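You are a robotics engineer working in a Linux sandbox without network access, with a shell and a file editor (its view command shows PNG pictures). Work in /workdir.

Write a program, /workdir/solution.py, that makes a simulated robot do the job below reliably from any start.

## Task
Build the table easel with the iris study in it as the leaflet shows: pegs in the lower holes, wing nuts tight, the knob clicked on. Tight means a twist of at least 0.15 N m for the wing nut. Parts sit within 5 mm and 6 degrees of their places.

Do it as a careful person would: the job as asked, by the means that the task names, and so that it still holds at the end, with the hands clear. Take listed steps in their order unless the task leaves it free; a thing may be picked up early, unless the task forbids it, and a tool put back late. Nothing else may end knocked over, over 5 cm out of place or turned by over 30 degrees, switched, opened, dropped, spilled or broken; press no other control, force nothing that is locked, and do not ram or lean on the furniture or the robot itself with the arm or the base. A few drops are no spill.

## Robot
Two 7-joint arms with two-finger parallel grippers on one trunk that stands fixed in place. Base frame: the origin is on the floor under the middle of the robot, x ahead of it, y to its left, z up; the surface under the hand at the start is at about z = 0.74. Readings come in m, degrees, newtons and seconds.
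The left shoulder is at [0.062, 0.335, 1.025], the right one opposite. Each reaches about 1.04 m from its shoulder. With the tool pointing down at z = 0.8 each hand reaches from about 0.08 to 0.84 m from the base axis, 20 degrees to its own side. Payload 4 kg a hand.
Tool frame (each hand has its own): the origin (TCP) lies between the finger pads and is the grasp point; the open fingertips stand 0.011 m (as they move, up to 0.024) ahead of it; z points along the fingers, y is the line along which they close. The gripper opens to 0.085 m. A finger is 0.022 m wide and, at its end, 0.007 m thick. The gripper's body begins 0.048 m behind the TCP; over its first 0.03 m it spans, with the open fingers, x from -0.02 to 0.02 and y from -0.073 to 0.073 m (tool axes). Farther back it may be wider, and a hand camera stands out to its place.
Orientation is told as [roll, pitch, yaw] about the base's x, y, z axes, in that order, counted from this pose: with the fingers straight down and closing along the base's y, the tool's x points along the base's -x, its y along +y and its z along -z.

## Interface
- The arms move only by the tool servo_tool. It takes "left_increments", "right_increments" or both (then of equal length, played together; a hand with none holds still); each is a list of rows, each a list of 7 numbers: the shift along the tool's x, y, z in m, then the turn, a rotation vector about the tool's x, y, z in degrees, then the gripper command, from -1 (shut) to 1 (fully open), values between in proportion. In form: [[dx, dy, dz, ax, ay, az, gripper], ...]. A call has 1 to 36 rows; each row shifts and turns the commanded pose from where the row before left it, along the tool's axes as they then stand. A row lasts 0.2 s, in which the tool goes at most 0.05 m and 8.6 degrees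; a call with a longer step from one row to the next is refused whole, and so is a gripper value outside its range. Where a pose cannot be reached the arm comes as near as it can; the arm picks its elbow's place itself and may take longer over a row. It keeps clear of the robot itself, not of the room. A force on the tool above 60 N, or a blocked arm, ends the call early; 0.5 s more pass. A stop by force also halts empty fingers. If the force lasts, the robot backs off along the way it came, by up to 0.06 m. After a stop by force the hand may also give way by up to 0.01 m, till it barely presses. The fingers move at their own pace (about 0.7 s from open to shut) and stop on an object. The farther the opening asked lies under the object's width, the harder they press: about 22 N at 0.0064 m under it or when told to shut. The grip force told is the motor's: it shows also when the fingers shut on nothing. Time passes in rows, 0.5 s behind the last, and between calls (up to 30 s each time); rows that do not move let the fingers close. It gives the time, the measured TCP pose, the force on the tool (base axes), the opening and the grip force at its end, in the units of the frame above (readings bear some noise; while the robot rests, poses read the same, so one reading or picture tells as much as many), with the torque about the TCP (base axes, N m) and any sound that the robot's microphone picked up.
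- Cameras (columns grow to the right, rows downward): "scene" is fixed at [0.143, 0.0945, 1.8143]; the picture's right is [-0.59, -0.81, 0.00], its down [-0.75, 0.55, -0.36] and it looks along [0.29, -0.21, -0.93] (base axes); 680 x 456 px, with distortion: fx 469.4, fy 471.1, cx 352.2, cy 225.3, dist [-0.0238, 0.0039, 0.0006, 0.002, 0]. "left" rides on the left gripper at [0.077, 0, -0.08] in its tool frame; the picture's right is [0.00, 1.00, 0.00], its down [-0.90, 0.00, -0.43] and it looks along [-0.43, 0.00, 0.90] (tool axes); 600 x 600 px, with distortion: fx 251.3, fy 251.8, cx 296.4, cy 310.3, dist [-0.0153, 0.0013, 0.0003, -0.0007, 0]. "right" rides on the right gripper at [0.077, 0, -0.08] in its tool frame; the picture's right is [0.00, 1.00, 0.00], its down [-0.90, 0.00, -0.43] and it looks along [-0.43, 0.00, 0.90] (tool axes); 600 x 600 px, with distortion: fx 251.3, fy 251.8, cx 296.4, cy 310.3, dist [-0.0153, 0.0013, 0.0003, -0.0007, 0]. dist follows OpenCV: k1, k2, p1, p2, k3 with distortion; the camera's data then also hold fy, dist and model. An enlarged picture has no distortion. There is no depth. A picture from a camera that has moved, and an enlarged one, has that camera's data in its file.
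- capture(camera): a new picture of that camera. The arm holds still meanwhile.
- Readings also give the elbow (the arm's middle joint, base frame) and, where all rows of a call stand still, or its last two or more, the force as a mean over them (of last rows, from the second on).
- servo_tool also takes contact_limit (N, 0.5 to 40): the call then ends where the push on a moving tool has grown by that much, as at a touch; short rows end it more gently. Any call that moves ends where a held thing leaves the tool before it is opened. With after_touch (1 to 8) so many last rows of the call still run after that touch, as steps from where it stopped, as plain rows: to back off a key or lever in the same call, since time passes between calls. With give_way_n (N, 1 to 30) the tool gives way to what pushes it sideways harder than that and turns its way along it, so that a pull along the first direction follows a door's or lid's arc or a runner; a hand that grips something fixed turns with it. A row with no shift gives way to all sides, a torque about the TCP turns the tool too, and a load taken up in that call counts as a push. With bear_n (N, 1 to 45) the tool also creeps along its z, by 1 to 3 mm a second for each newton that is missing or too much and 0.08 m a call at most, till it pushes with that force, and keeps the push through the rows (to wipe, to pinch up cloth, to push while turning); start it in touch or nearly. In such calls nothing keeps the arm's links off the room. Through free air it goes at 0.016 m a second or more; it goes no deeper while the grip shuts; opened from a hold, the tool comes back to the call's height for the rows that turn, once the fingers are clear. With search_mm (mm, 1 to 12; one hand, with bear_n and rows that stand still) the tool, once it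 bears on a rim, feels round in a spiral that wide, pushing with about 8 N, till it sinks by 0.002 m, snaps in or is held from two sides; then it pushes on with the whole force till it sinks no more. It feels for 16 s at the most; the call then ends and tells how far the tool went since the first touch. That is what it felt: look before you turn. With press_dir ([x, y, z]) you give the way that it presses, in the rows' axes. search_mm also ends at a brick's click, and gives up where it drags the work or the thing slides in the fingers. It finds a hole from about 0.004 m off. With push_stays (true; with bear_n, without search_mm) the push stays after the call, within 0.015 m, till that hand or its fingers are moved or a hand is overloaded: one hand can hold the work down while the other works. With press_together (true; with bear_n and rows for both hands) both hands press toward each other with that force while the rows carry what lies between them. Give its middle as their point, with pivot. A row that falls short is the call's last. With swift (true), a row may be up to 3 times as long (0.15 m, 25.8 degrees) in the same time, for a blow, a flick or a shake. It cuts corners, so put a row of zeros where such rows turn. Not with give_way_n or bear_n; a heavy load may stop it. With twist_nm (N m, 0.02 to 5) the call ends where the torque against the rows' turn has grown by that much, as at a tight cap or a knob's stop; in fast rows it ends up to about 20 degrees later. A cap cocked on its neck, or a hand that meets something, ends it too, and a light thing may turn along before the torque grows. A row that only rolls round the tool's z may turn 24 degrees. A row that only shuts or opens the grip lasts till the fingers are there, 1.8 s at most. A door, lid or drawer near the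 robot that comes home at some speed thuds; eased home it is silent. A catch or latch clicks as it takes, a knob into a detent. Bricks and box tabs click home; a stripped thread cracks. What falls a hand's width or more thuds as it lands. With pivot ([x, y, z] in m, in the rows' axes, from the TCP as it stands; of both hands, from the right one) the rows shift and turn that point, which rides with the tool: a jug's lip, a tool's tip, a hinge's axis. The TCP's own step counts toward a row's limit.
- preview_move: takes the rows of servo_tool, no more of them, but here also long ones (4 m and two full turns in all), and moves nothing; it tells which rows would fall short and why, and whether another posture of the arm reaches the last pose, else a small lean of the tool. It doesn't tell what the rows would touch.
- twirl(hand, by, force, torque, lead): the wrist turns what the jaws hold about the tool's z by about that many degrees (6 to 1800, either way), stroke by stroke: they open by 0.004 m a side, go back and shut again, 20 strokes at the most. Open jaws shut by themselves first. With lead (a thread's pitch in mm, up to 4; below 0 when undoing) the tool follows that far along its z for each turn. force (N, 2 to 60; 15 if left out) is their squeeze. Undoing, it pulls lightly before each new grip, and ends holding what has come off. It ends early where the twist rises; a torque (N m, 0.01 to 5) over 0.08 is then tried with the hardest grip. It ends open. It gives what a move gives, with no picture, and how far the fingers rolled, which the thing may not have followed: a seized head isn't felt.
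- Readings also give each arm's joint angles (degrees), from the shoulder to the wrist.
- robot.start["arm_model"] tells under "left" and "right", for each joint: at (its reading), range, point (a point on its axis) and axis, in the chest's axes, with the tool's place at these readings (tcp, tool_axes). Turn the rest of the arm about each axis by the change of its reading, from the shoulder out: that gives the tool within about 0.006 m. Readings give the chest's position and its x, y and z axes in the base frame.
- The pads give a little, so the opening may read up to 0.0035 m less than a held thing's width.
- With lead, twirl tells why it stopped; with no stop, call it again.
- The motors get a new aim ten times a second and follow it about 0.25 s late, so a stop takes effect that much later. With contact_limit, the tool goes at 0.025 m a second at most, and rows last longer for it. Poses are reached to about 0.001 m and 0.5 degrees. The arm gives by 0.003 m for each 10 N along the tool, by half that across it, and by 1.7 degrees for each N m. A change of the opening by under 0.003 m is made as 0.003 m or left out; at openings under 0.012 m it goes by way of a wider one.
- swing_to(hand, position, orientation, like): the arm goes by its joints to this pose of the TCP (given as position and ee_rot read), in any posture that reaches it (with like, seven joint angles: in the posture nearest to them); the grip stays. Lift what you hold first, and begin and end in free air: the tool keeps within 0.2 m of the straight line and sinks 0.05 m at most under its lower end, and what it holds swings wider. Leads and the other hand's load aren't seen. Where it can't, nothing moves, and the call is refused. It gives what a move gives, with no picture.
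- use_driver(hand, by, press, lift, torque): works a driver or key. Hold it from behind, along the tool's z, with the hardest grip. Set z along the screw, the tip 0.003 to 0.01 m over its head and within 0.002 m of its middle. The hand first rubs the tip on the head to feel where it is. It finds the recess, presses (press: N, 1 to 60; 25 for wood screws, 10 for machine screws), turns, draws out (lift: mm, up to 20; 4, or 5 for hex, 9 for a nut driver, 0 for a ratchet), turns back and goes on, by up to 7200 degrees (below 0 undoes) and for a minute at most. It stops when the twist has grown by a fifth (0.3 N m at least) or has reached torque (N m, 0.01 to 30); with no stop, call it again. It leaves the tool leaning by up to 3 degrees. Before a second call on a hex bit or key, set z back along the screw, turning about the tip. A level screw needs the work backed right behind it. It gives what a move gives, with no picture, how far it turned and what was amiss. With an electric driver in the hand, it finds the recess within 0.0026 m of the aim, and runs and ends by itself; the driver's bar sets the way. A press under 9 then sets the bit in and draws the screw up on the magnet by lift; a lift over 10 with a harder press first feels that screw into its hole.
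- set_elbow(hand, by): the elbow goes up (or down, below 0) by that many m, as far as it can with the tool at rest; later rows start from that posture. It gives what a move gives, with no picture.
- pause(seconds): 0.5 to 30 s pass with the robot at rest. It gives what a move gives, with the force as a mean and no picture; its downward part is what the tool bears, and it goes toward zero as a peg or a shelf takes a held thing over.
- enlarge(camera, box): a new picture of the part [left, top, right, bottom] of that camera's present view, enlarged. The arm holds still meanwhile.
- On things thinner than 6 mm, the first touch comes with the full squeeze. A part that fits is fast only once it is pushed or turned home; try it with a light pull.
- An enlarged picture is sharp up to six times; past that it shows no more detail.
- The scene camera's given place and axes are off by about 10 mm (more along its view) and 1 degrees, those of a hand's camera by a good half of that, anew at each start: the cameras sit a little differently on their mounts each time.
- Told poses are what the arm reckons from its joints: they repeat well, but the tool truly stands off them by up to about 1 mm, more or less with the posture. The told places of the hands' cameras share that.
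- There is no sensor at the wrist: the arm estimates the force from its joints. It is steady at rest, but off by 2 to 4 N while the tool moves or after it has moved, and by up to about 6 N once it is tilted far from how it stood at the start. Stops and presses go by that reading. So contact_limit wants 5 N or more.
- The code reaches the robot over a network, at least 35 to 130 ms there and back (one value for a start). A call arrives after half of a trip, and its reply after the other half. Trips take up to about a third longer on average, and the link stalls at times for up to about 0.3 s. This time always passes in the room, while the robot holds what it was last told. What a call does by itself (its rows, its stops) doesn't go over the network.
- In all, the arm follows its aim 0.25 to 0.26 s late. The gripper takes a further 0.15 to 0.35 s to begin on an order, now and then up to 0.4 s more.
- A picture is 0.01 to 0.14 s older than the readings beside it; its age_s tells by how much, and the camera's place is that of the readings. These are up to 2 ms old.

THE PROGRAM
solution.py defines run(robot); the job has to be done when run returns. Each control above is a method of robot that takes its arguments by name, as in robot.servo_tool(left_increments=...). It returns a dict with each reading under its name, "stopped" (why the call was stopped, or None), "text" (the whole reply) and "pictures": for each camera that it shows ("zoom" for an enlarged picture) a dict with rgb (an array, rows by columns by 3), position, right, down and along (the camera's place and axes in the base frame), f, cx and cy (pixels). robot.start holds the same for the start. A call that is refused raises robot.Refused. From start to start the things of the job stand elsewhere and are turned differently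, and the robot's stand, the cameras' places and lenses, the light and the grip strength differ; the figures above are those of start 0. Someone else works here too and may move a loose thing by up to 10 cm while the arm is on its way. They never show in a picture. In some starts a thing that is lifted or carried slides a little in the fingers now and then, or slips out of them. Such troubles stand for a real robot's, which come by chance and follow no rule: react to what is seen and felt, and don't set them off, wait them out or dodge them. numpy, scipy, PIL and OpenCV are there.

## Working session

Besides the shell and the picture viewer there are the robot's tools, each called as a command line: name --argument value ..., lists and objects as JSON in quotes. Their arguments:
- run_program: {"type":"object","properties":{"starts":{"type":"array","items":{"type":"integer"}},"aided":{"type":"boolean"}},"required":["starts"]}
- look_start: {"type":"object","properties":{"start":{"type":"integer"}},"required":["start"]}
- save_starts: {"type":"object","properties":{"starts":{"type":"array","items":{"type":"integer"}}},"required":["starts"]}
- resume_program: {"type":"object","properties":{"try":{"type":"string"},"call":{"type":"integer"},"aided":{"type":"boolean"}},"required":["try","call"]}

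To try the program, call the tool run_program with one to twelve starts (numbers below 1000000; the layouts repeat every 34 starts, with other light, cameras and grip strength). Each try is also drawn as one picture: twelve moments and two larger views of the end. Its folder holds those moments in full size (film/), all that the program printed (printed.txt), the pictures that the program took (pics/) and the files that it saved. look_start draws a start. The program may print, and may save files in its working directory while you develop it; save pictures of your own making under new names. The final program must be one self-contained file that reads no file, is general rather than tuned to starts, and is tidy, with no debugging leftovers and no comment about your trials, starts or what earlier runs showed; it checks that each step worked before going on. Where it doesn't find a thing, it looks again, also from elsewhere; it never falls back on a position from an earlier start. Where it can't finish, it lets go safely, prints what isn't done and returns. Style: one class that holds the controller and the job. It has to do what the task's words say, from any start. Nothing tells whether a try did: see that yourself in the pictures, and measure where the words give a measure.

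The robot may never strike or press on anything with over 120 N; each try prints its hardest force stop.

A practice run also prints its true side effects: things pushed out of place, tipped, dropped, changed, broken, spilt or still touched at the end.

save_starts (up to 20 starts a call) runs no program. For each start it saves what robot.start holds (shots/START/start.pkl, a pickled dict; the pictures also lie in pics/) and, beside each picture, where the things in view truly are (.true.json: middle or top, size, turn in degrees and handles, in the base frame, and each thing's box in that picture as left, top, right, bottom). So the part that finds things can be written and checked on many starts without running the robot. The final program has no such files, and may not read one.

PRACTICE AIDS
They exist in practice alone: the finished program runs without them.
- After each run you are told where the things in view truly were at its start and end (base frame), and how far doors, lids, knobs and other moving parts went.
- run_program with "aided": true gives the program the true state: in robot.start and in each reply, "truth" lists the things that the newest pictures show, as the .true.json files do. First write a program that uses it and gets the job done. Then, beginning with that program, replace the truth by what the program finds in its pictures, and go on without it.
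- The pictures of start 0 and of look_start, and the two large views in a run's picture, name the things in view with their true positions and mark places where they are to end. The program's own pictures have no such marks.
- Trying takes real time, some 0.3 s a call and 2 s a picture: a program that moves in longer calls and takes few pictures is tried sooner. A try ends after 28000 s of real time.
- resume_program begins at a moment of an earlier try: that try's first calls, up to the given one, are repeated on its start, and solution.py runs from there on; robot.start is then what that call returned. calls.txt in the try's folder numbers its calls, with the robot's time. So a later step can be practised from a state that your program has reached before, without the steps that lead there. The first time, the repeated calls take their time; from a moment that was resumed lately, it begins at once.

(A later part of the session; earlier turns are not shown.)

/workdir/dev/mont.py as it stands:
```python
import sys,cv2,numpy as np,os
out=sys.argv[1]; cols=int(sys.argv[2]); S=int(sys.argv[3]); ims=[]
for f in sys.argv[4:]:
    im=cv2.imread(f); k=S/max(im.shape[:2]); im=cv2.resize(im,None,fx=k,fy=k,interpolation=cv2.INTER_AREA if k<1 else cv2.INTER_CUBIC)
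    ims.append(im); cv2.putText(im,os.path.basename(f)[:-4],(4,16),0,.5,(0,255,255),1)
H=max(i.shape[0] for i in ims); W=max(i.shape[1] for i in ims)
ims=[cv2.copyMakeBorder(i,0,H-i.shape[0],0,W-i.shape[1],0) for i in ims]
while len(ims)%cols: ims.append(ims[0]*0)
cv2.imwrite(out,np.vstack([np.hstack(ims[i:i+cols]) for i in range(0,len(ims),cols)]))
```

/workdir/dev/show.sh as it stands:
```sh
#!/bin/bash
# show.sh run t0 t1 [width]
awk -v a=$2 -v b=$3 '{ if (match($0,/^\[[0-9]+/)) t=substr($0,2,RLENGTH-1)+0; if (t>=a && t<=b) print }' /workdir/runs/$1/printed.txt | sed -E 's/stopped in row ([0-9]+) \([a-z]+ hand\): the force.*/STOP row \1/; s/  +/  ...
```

```bash
cd /workdir; export OMP_NUM_THREADS=1; cat dev/picmap.py; python3 dev/picmap.py 045_start19 160 182; ls runs/045_start19/state*; cat dev/aid.py | head -70
```

```text
import sys,glob,re
run=sys.argv[1]; lo,hi=int(sys.argv[2]),int(sys.argv[3])
calls=[l.split() for l in open(f'/workdir/runs/{run}/calls.txt') if l[0].isdigit()]
shots=[c for c in calls if c[3] in('enlarge','capture')]
pics=sorted((f for f in glob.glob(f'/workdir/runs/{run}/pics/*.png') if not f.split('/')[-1].startswith('000_')),key=lambda f:int(re.search(r'pics/(\d+)',f)[1]))
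print(len(shots),len(pics),file=sys.stderr)
for c,p in zip(shots,pics):
    if lo<=int(c[0])<=hi: print(p,end=' '); print(c,p[-14:],file=sys.stderr)
/workdir/runs/045_start19/pics/187_right.png /workdir/runs/045_start19/pics/190_zoom.png /workdir/runs/045_start19/pics/193_zoom.png /workdir/runs/045_start19/pics/195_zoom.png /workdir/runs/045_start19/pics/198_zoom.png /workdir/runs/045_start19/pics/199_zoom.png /workdir/runs/045_start19/pics/200_zoom.png /workdir/runs/045_start19/pics/201_zoom.png /workdir/runs/045_start19/pics/202_zoom.png /workdir/runs/045_start19/pics/203_zoom.png /workdir/runs/045_start19/pics/204_zoom.png /workdir/runs/045_start19/pics/205_zoom.png /workdir/runs/045_start19/pics/207_zoom.png /workdir/runs/045_start19/pics/210_zoom.png runs/045_start19/state130.pkl
runs/045_start19/state152.pkl
runs/045_start19/state161.pkl
runs/045_start19/state199.pkl
runs/045_start19/state238.pkl
runs/045_start19/state26.pkl
runs/045_start19/state278.pkl
runs/045_start19/state313.pkl
runs/045_start19/state42.pkl
runs/045_start19/state56.pkl
runs/045_start19/state78.pkl

# ---- dev aids
import json,pickle,time,os
TRUE_NAMES={'weighted easel sole':'sole','easel foot':'foot','easel upright':'upright','ledge peg':'peg','picture ledge':'ledge','top rail':'rail','easel mast':'mast','iris study':'study','picture clamp':'clamp','brush trough':'trough','wing nut':'nut','mast knob':'knob'}
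def true_things(s):
    t={}
    for c in ('scene','left','right'):
        for k in json.load(open(f'/workdir/shots/{s}/pics/000_{c}.true.json'))['things']:
            t[(k['name'],tuple(k['centre']))]=k
    return list(t.values())
def true_pose(k):
    n=TRUE_NAMES[k['name']]; R=turn('z',k['yaw'])
    if k['tilt']>45: R=R@(turn('y',-90) if n=='mast' else turn('x',-90 if n=='upright' else 90))
    T=R.copy(); T[:3,3]=np.array(k['centre'])-R[:3,:3]@KINDS[n].form.middle
    T[2,3]+=.74+.006*(n=='study')-apply(T,corners(KINDS[n].form.bounds))[:,2].min()
    return n,T
def true_parts(s):
    return [Record(name=n,sort=KINDS[n],pose=T,step=None) for n,T in map(true_pose,true_things(s))]
class FakeRobot:
    class Refused(Exception): pass
    def __init__(s,n): s.start=pickle.load(open(f'/workdir/shots/{n}/start.pkl','rb'))
def tdesc(T):
    return f"({T[0,3]:.3f},{T[1,3]:.3f},{T[2,3]:.3f}) tilt {np.degrees(np.arccos(np.clip(-T[2,2],-1,1))):.0f} dir {heading(T[:3,2]):.0f} camup {T[2,0]:.1f}"
def draw_fit(view,items,result=None,label=''):
    im=view.image[:,:,::-1].copy()
    for form,T,oth in items:
        s=edge_samples(view,form,T,oth,gap=5)
        if not len(s.uv): continue
        off,st=edge_matches(view,s,2); ok=((np.abs(off)<1.5)&(st>0)).any(1)
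        for u,k in zip(s.uv,ok): cv2.circle(im,tuple(np.round(u*16).astype(int)),14,(0,255,0) if k else (255,0,255),-1,cv2.LINE_AA,4)
    cv2.putText(im,label,(4,im.shape[0]-6),0,.5,(0,255,255),1)
    return im
class _P(pickle.Pickler):
    def persistent_id(s,o):
        if type(o) is Record:
            for k,v in KINDS.items():
                if o is v: return ('kind',k)
                if o is v.form: return ('form',k)
            for i,v in enumerate(LEAFLET):
                if o is v: return ('step',i)
        if o is s.owner: return ('self',0)
class _U(pickle.Unpickler):
    def persistent_load(s,p): return {'kind':lambda k:KINDS[k],'form':lambda k:KINDS[k].form,'step':lambda i:LEAFLET[i],'self':lambda _:s.owner}[p[0]](p[1])
def dump_state(owner,f,extra=None):
    d={k:v for k,v in vars(owner).items() if k not in('robot','reply')}; d['reply']={k:v for k,v in owner.reply.items() if k not in('pictures','truth')}
    for v in [d.get('scene')]+[h.lens for h in d['hands']]:
        if hasattr(v,'slopes'): del v.slopes
    with open(f,'wb') as o: p=_P(o); p.owner=owner; p.dump((d,extra))
def load_state(owner,f):
    with open(f,'rb') as o: u=_U(o); u.owner=owner; d,extra=u.load()
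    vars(owner).update(d); return extra135 135
['162', '275.8', 's', 'capture'] /187_right.png
['164', '283.5', 's', 'enlarge'] s/190_zoom.png
['167', '290.5', 's', 'enlarge'] s/193_zoom.png
['169', '295.1', 's', 'enlarge'] s/195_zoom.png
['171', '304.3', 's', 'enlarge'] s/198_zoom.png
['172', '305.6', 's', 'enlarge'] s/199_zoom.png
['173', '307.3', 's', 'enlarge'] s/200_zoom.png
['174', '308.9', 's', 'enlarge'] s/201_zoom.png
['175', '310.2', 's', 'enlarge'] s/202_zoom.png
['176', '311.9', 's', 'enlarge'] s/203_zoom.png
['177', '313.5', 's', 'enlarge'] s/204_zoom.png
['178', '314.0', 's', 'enlarge'] s/205_zoom.png
['180', '318.9', 's', 'enlarge'] s/207_zoom.png
['182', '322.5', 's', 'enlarge'] s/210_zoom.png
```

```bash
cd /workdir; P=runs/045_start19/pics; python3 dev/mont.py /tmp/m.jpg 3 520 $P/187_right.png $P/190_zoom.png $P/193_zoom.png $P/195_zoom.png $P/198_zoom.png $P/207_zoom.png
```

```text
(no output)
```

View /tmp/m.jpg

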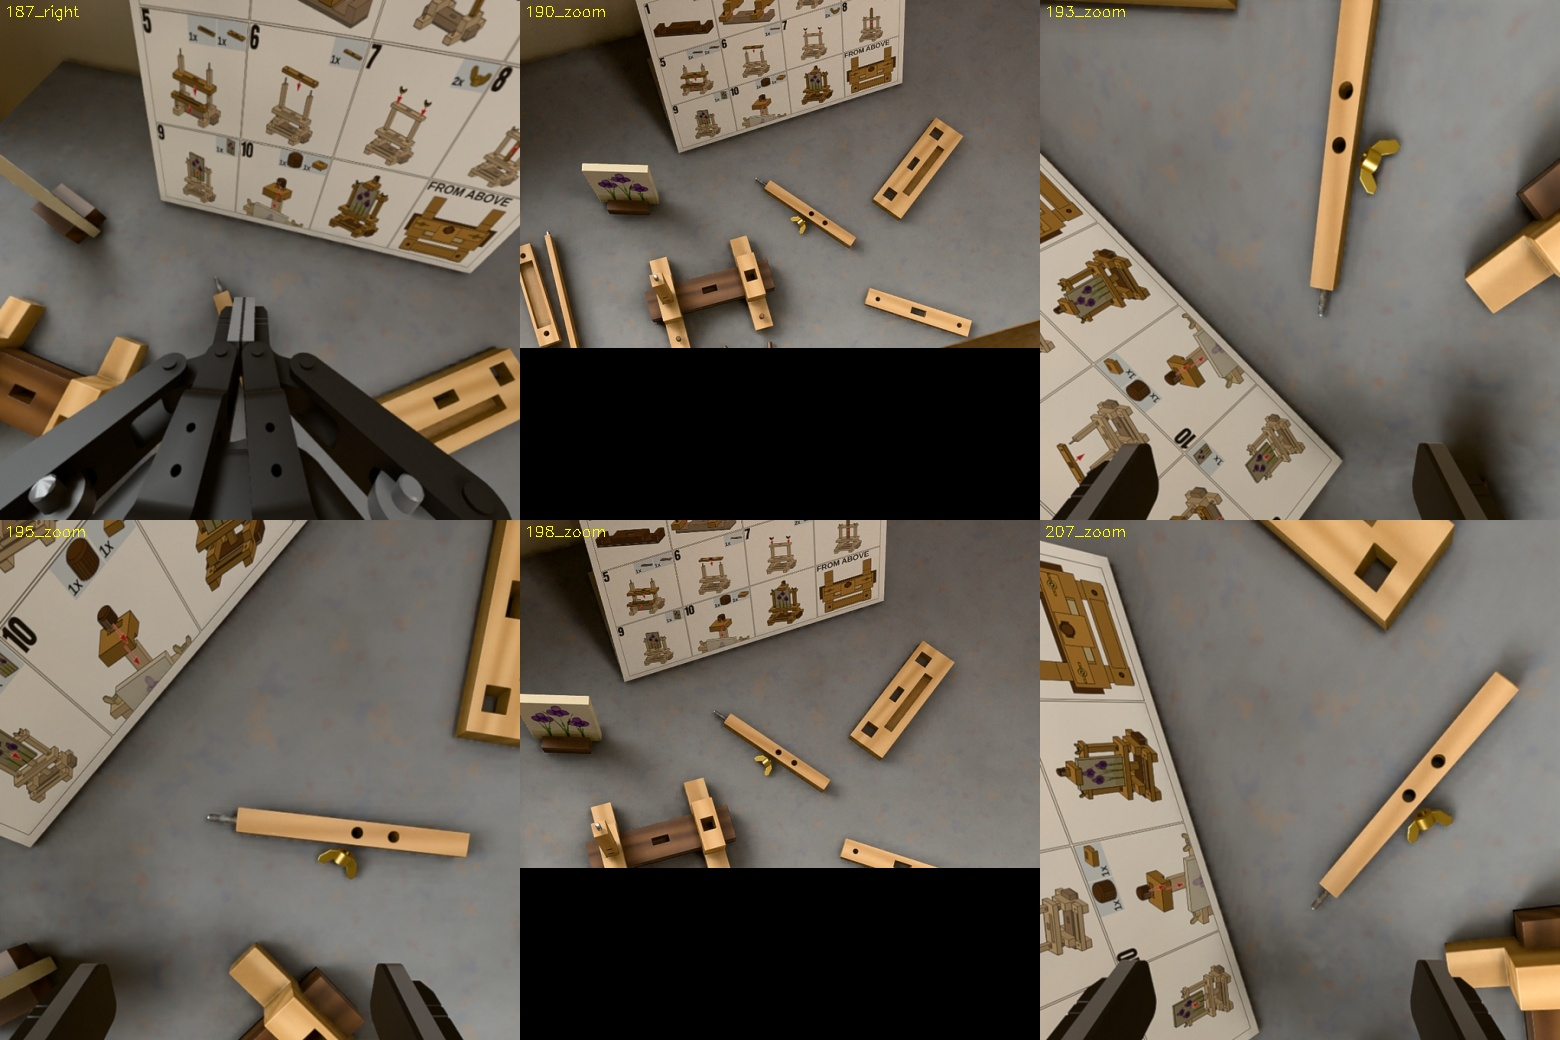

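```bash
cd /workdir; dev/show.sh 045_start15 620 790 150 | grep -v "twist \(-\|0\)\|detect.*\[\]" | head -50; python3 dev/picmap.py 045_start9 0 12 2>&1 | tail -12
```

```text
[621 #361] drive nut offset [0. 0.] is [-0.23 0.01] aim-tool [0.07 0.02] true [0.06 0.98]
[622 #362] push drive left 2.23 F [-0.4 0.8 3.7]
[622 #363] meas drive off [0.14 -0.68 0.23] [-0.1 0.15 -0.05] part [78. 0.69] mates [45. 0.96] F [-0.4 0.8 3.7]
[626 #366] seated True nut [68. 0.85] [-0.25 0.19 0.2 ] [-0.14 0.02 -92.34] true [-0.16 1.46 0.33]
[628 #369] easel 553 0.92 [0.19 0.15 0.11 1.15]
[628 #369] above nut [85. 0.86] 208.11 [-0.07 0. 0.12 0.61] true [-0.16 1.17 0.1 ]
[636 #373] twist 177 q7 -55.2 sq 0.5 open 17.2 T [-0.41 -0.09 0.05]
[640 #375] easel 672 0.86 [0.3 -0.15 -0.03 2.25]
[640 #375] above nut [89. 0.8] 207.88 [-0.08 0.09 0.26 6.27] true [-0.44 0.98 0.36]
[646 #378] twist 180 q7 -57.0 sq 0.2 open 17.2 T [-0.13 0.08 0.1 ]
[655 #380] twist 180 q7 -56.4 sq 0.5 open 17.6 T [-0.18 0.01 0.02]
[664 #382] twist 180 q7 -56.3 sq 0.6 open 17.6 T [0.1 0.28 -0.02]
[672 #384] twist 180 q7 -56.7 sq 0.7 open 16.8 T [-0.2 -0.02 -0.21]
[676 #386] easel 678 0.88 [0.08 0.07 0.33 -1.56]
[676 #386] above nut [88. 0.82] 205.78 [0.09 -0. -0.1 -9.36] true [-0.54 0.89 0.13]
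[678 #387] TRUE picture ledge [-0.4 -9.6 83.6 -0.4 1. ]
[682 #389] twist 180 q7 -56.5 sq 0.1 open 16.8 T [-0.26 0. 0.09]
[690 #391] twist 180 q7 -56.1 sq 0.0 open 16.8 T [0.03 0.16 -0.12]
[698 #393] twist 180 q7 -55.8 sq 0.4 open 17.2 T [-0.15 0.1 0.01]
[706 #395] TRUE ledge peg [-69.8 -9.9 68.8 -2.4 86. ]
[706 #395] twist 180 q7 -55.8 sq 0.2 open 17.2 T [-0.16 0.01 -0.13]
[710 #397] easel 686 0.86 [0.04 0.02 0.09 1.01]
[710 #397] above nut [92. 0.75] 203.69 [0.1 -0.04 -0.09 3.79] true [-0.64 0.91 0.12]
[716 #400] twist 180 q7 -57.9 sq 1.0 open 17.2 T [-0.09 0.01 -0.07]
[725 #402] twist 180 q7 -55.9 sq 0.3 open 17.6 T [-0.16 0.21 -0.14]
[735 #404] twist 180 q7 -57.3 sq 1.4 open 17.6 T [-0.21 0.28 -0.11]
[741 #406] ['tighten', 'twist', 'twist'] F [0.8 0.7 -0.9] stopped in row 5 (right hand): the torque grew by the amount asked; th [] []
[741 #406] twist 75 q7 16.7 sq 0.1 open 14.8 T [-0.17 0.01 -0.13]
[744 #408] twist 5 q7 12.0 sq 0.0 open 17.6 T [-0.35 0.44 -0.18]
[745 #409] twist 5 q7 7.7 sq 0.8 open 18.1 T [-0.27 0.16 -0.1 ]
[746 #410] twist 5 q7 2.9 sq 2.6 open 18.3 T [-0.12 0.08 0.03]
[748 #411] TRUE ledge peg [70.3 -25.7 68.4 -7.5 86. ]
[748 #411] TRUE ledge peg [-68.4 -11.3 68.7 -8.5 86. ]
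[748 #411] TRUE picture ledge [1.3 -18.1 83.5 -6.5 0. ]
[748 #411] ['tighten', 'twist', 'twist'] F [0.6 0.8 0.4] stopped in row 2 (right hand): the held thing left the tool; the comma [] []
[748 #411] twist 5 q7 -1.5 sq 1.5 open 24.4 T [-0.4 0.04 -0.16]
[750 #413] twist 5 q7 -5.8 sq 3.2 open 18.3 T [-0.29 0.22 -0.1 ]
[751 #414] TRUE ledge peg [-67.7 -9.2 69.7 -10.5 86. ]
[751 #414] twist 5 q7 -9.9 sq 31.7 open 18.1 T [-0.17 0.24 0.27]
[752 #415] TRUE ledge peg [-67.7 -9.2 68.7 -8.5 86. ]
[754 #417] easel 499 0.29 [-0.52 0.82 0.12 -24.95]
With 11 parts in place: the easel is not where it was.
[754 #417] REVIEW
[757 #418] TRUE ledge peg [73.2 -16.2 68.2 -4. 86. ]
[757 #418] TRUE ledge peg [-66.5 -9.8 68.6 -4. 86. ]
[757 #418] TRUE picture ledge [2.9 -12. 83.4 -3. 0. ]
[767 #424] easel 1361 0.84 [4.01 -2.48 -1. -54.08]
[775 #425] TRUE ledge peg [69.7 -10. 70. -0.9 86. ]
[775 #425] TRUE ledge peg [-70.2 -11.1 70. -0.9 86. ]
[775 #425] TRUE picture ledge [-0.8 -9.5 85. 0.1 0. ]
279 279
['3', '5.2', 's', 'capture'] /004_scene.png
['4', '5.5', 's', 'capture'] /005_scene.png
['6', '8.3', 's', 'capture'] s/007_left.png
['9', '13.9', 's', 'capture'] /011_right.png
['11', '16.8', 's', 'capture'] /014_scene.png
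['12', '17.1', 's', 'capture'] /015_scene.png
/workdir/runs/045_start9/pics/004_scene.png /workdir/runs/045_start9/pics/005_scene.png /workdir/runs/045_start9/pics/007_left.png /workdir/runs/045_start9/pics/011_right.png /workdir/runs/045_start9/pics/014_scene.png /workdir/runs/045_start9/pics/015_scene.png 
```

```bash
cd /workdir; export OMP_NUM_THREADS=1; P=runs/045_start9/pics; head -12 runs/045_start9/printed.txt | cut -c1-170; python3 dev/mont.py /tmp/m.jpg 3 520 $P/004_scene.png $P/007_left.png $P/011_right.png $P/014_scene.png $P/015_scene.png; cat src/c_vision.py | sed -n 1,184p
```

```text
[0 #0]     swing 2 left [  23.   23.   40.   82.  -15.   80. -163.] -> [ -15.    2.    0.   92.    0.   86. -150.] 
[14 #9] survey done; missing ['sole', 'foot', 'foot', 'upright', 'upright', 'peg', 'peg', 'trough', 'ledge', 'rail', 'nut', 'nut', 'mast', 'study', 'clamp', 'knob'] mount
With 0 parts in place: the table and the leaflet cannot be made out.
[59 #35]   detect left 0.7 [('sole', [0.693, 0.04, 0.754]), ('foot', [0.6, 0.171, 0.766]), ('upright', [0.568, 0.21, 0.749]), ('peg', [0.59, 0.041, 0.747]), ('peg', [0.69
[59 #35] calibrate 3488 0.95
[59 #35]   detect scene 0.75 [('sole', [0.708, 0.029, 0.754]), ('foot', [0.612, 0.167, 0.766]), ('foot', [0.88, -0.03, 0.766]), ('upright', [0.58, 0.207, 0.749]), ('uprig
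[59 #35]   detect scene 0.75 [('rail', [0.77, -0.29, 0.746])] cpu 2.35
[59 #35]   detect left 0.75 [('peg', [0.601, 0.032, 0.747]), ('peg', [0.715, -0.173, 0.747]), ('nut', [0.649, -0.043, 0.746])] cpu 2.71
[59 #35]   detect left 0.75 [('knob', [0.625, 0.367, 0.748])] cpu 1.27
[59 #35]   detect scene 0.65 [('study', [0.753, 0.227, 0.82])] cpu 0.77
[59 #35] calibrate 6376 0.91
[59 #35] survey done; missing [] mounts [ 3.73  8.34 -6.73 -1.06  0.3   0.43] [ 3.63  2.62 10.77  0.11 -0.47  0.67]


# ---------------------------------------------------------------- pictures

def make_view(picture, camera):
    """A picture without distortion, with its camera's told pose."""
    image = picture['rgb']
    f, centre = float(picture['f']), np.array([picture['cx'], picture['cy']], float)
    if picture.get('dist') is not None:
        lens = np.array([[f, 0, centre[0]], [0, picture.get('fy', f), centre[1]], [0, 0, 1]])
        ideal = np.array([[f, 0, centre[0]], [0, f, centre[1]], [0, 0, 1]])
        image = cv2.undistort(image, lens, np.asarray(picture['dist'], float), None, ideal)
    axes = np.stack([picture['right'], picture['down'], picture['along']], 1)
    told = frame(Rotation.from_matrix(axes).as_matrix(), picture['position'])
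    return Record(camera=camera, image=image, f=f, centre=centre, told=told, pose=told,
                  size=np.array(image.shape[1::-1]), blockers=[], maps={})


def pixels(view, seen):
    """Pixels of points that are given in the camera's frame."""
    return view.centre + view.f * seen[..., :2] / np.maximum(seen[..., 2:], 1e-3)


def project(view, points):
    return pixels(view, apply(inverse(view.pose), points))


def on_plane(view, uv, height):
    uv = np.asarray(uv, float)
    rays = np.concatenate([(uv - view.centre) / view.f, np.ones(uv.shape[:-1] + (1,))], -1) @ view.pose[:3, :3].T
    return view.pose[:3, 3] + rays * ((height - view.pose[2, 3]) / np.minimum(rays[..., 2:], -1e-6))


def hidden(points, eye, boxes, slack):
    """Whether any of the boxes, made smaller by slack, lies between each point and the eye."""
    if not len(boxes) or not len(points):
        return np.zeros(len(points), bool)
    way = eye - points
    way = np.where(np.abs(way) < 1e-9, 1e-9, way)[:, None]
    a = (boxes[:, :, 0] + slack - points[:, None]) / way
    b = (boxes[:, :, 1] - slack - points[:, None]) / way
    enter, leave = np.minimum(a, b).max(2), np.maximum(a, b).min(2)
    return ((enter < leave) & (leave > 0) & (enter < 1)).any(1)


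def edge_table(form, eye):
    """The shape's edges and the outlines of its rods as seen from the eye, fillets allowed for."""
    start, end, first, second = form.start, form.end, form.first, form.second
    sight = unit(eye - (start + end) / 2)
    a, b = (first * sight).sum(1), (second * sight).sum(1)
    facing = np.where(form.convex, np.maximum(a, b) > 0.03, np.minimum(a, b) > 0.03)
    outline = form.convex & (np.minimum(a, b) <= 0)
    facing &= form.sharp | outline
    out = unit(np.cross(end - start, sight))
    out *= np.sign((out * (first + second)).sum(1))[:, None]
    offset = form.radius[:, None] * (np.where(outline[:, None], out, unit(first + second)) - first - second)
    start, end = start + offset, end + offset
    for x, y, z0, z1, radius in form.rods:
        to = (eye - (x, y, 0)) * (1, 1, 0)
        near = min(radius / max(np.linalg.norm(to), 1e-6), 1.0)
        for side in (-1, 1):
            normal = near * unit(to) + side * np.sqrt(1 - near ** 2) * np.cross(UP, unit(to))
            start = np.vstack([start, (x, y, z0) + radius * normal])
            end = np.vstack([end, (x, y, z1) + radius * normal])
            facing, outline, out = np.append(facing, near < 0.5), np.append(outline, True), np.vstack([out, normal])
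    return start, end, facing, outline, out


def edge_samples(view, form, pose, others=(), gap=7.0):
    """Points on the edges of a shape that the view shows; others are (boxes, pose, slack) in the way."""
    to_camera = inverse(view.pose) @ pose
    eye = inverse(to_camera)[:3, 3]
    start, end, facing, outline, out = edge_table(form, eye)
    depth = np.maximum(np.minimum(apply(to_camera, start)[:, 2], apply(to_camera, end)[:, 2]), 0.05)
    across = np.linalg.norm(np.cross(end - start, unit(eye - (start + end) / 2)), axis=1)
    spread = np.cumsum(np.minimum(view.f * across / depth / gap, 150) * facing)
    count = np.diff(np.floor(spread + 0.5), prepend=0).astype(int)
    edge = np.repeat(np.arange(len(start)), count)
    share = (np.arange(len(edge)) - np.repeat(np.cumsum(count) - count, count) + 0.5) / np.maximum(count[edge], 1)
    points = start[edge] + share[:, None] * (end - start)[edge]
    seen = apply(to_camera, points)
    uv = pixels(view, seen)
    keep = (seen[:, 2] > 0.02) & (uv > 4).all(1) & (uv < view.size - 5).all(1)
    keep[keep] = ~hidden(points[keep] + 0.0015 * unit(eye - points[keep]), eye, form.solids,
                         0.0001 + 0.4 * form.radius.max())
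    for boxes, place, slack in (*others, *view.blockers):
        into = inverse(place) @ pose
        keep[keep] = ~hidden(apply(into, points[keep]), apply(into, eye), boxes, slack)
    edge, points, uv = edge[keep], points[keep], uv[keep]
    along = unit(pixels(view, apply(to_camera, points + 1e-4 * unit(end - start)[edge])) - uv)
    normal = along[:, ::-1] * (1, -1)
    normal *= np.where(((pixels(view, apply(to_camera, points + 1e-4 * out[edge])) - uv) * normal).sum(1) < 0,
                       -1, 1)[:, None]
    return Record(points=points, uv=uv, normal=normal, edge=edge, share=share[keep], outline=outline[edge])


def slopes(view):
    """The picture's gradients along its columns and rows, with the dark tones stretched."""
    if not hasattr(view, 'slopes'):
        image = cv2.GaussianBlur(view.image.astype(np.float32), (0, 0), 0.7)
        image = 255 * ((image + 12) / 267) ** 0.75
        view.slopes = [cv2.Scharr(image, cv2.CV_32F, *d, scale=1 / 32) for d in ((1, 0), (0, 1))]
    return view.slopes


def edge_profiles(view, samples, reach):
    """How strong an edge the picture shows at each step across each sample."""
    steps = np.arange(-reach - 1, reach + 2)
    along = samples.normal[:, ::-1] * (-1, 1)
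    total = np.zeros((2, len(along), len(steps), 3), np.float32)
    for side in (-1.5, 0, 1.5):
        at = ((samples.uv + side * along)[:, None] + steps[:, None] * samples.normal[:, None]).astype(np.float32)
        for k, slope in enumerate(slopes(view)):
            total[k] += cv2.remap(slope, at[..., 0], at[..., 1], cv2.INTER_LINEAR) / 3
    across, lengthwise = (np.linalg.norm(total[0] * d[:, None, :1] + total[1] * d[:, None, 1:], axis=2)
                          for d in (samples.normal, along))
    return steps, across, lengthwise


def edge_matches(view, samples, reach, keep=3):
    """For each sample the offsets and strengths of the best picture edges within reach pixels."""
    steps, across, lengthwise = edge_profiles(view, samples, reach)
    before, here, after = across[:, :-2], across[:, 1:-1], across[:, 2:]
    peak = (here > before) & (here >= after) & (here > 2.5) & (here > 2 * lengthwise[:, 1:-1])
    offset = steps[1:-1] + 0.5 * (before - after) / np.minimum(before - 2 * here + after, -1e-6) * peak
    strength = peak * here / (here + 8)
    best = np.argsort(-strength * np.exp(-0.5 * (offset / reach) ** 2), 1)[:, :keep]
    return np.take_along_axis(offset, best, 1), np.take_along_axis(strength, best, 1)


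def fit(arrange, spread, reaches, others, start=None):
    """Fits numbers with the given spreads (or covariance), so that the shapes' edges lie on the pictures' edges.

    arrange(numbers) lists (key, view, camera pose, shape, pose). reaches are the search widths,
    in pixels, of the rounds. The result holds the numbers, their uncertainty and, for each
    listed sight, the number of samples and the share of them that found an edge.
    """
    spread = np.linalg.cholesky(spread) if np.ndim(spread) == 2 else np.diag(spread)
    numbers = np.zeros(len(spread)) if start is None else np.linalg.solve(spread, start)
    information, support = np.eye(len(spread)), []

    def in_camera(x):
        return [inverse(camera) @ pose for _, _, camera, _, pose in arrange(spread @ x)]

    for reach in reaches:
        sights, now = arrange(spread @ numbers), in_camera(numbers)
        probes = [in_camera(numbers + 1e-3 * e) for e in np.eye(len(spread))]
        rows, offsets, strengths, weights, owners = [], [], [], [], []
        for i, (key, view, camera, form, pose) in enumerate(sights):
            view.pose = camera
            samples = edge_samples(view, form, pose, others(key, view))
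            if len(samples.uv) < 6:
                continue
            row = np.zeros((len(samples.uv), len(spread)))
            for k, probe in enumerate(probes):
                if np.abs(probe[i] - now[i]).max() > 1e-13:
                    row[:, k] = ((pixels(view, apply(probe[i], samples.points)) - samples.uv)
                                 * samples.normal).sum(1) / 1e-3
            offset, strength = edge_matches(view, samples, int(np.ceil(reach)))
            rows.append(row)
            offsets.append(offset)
            strengths.append(strength)
            weights.append(1 / (1 + np.bincount(samples.edge)[samples.edge] / 8))
            owners.append(np.full(len(row), i))
        if not rows:
            support = [(0, 0.0)] * len(sights)
            break
        rows, offsets, strengths, weights, owners = map(np.concatenate, (rows, offsets, strengths, weights, owners))
        step = np.zeros(len(spread))
        for width in np.maximum(reach * np.array([0.6, 0.45, 0.35, 0.25, 0.2, 0.2]), 0.7):
            miss = offsets - (rows @ step)[:, None]
            belief = strengths / (1 + (miss / width) ** 2) ** 2
            pick = belief.argmax(1)[:, None]
            weight = weights * np.take_along_axis(belief, pick, 1)[:, 0] / width ** 2
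            information = rows.T @ (rows * weight[:, None]) + np.eye(len(spread))
            step = np.linalg.solve(information, rows.T @ (weight * np.take_along_axis(offsets, pick, 1)[:, 0]) - numbers)
        numbers = numbers + step
        found = ((np.abs(offsets - (rows @ step)[:, None]) < 1.5) & (strengths > 0)).any(1)
        support = [(int((owners == i).sum()), float(found[owners == i].mean()) if (owners == i).any() else 0.0)
                   for i in range(len(sights))]
    cover = spread @ np.linalg.inv(information) @ spread.T
    count = sum(n for n, _ in support)
    return Record(numbers=spread @ numbers, cover=cover, error=np.sqrt(np.diag(cover)), support=support, count=count,
                  share=sum(n * s for n, s in support) / max(count, 1))
```

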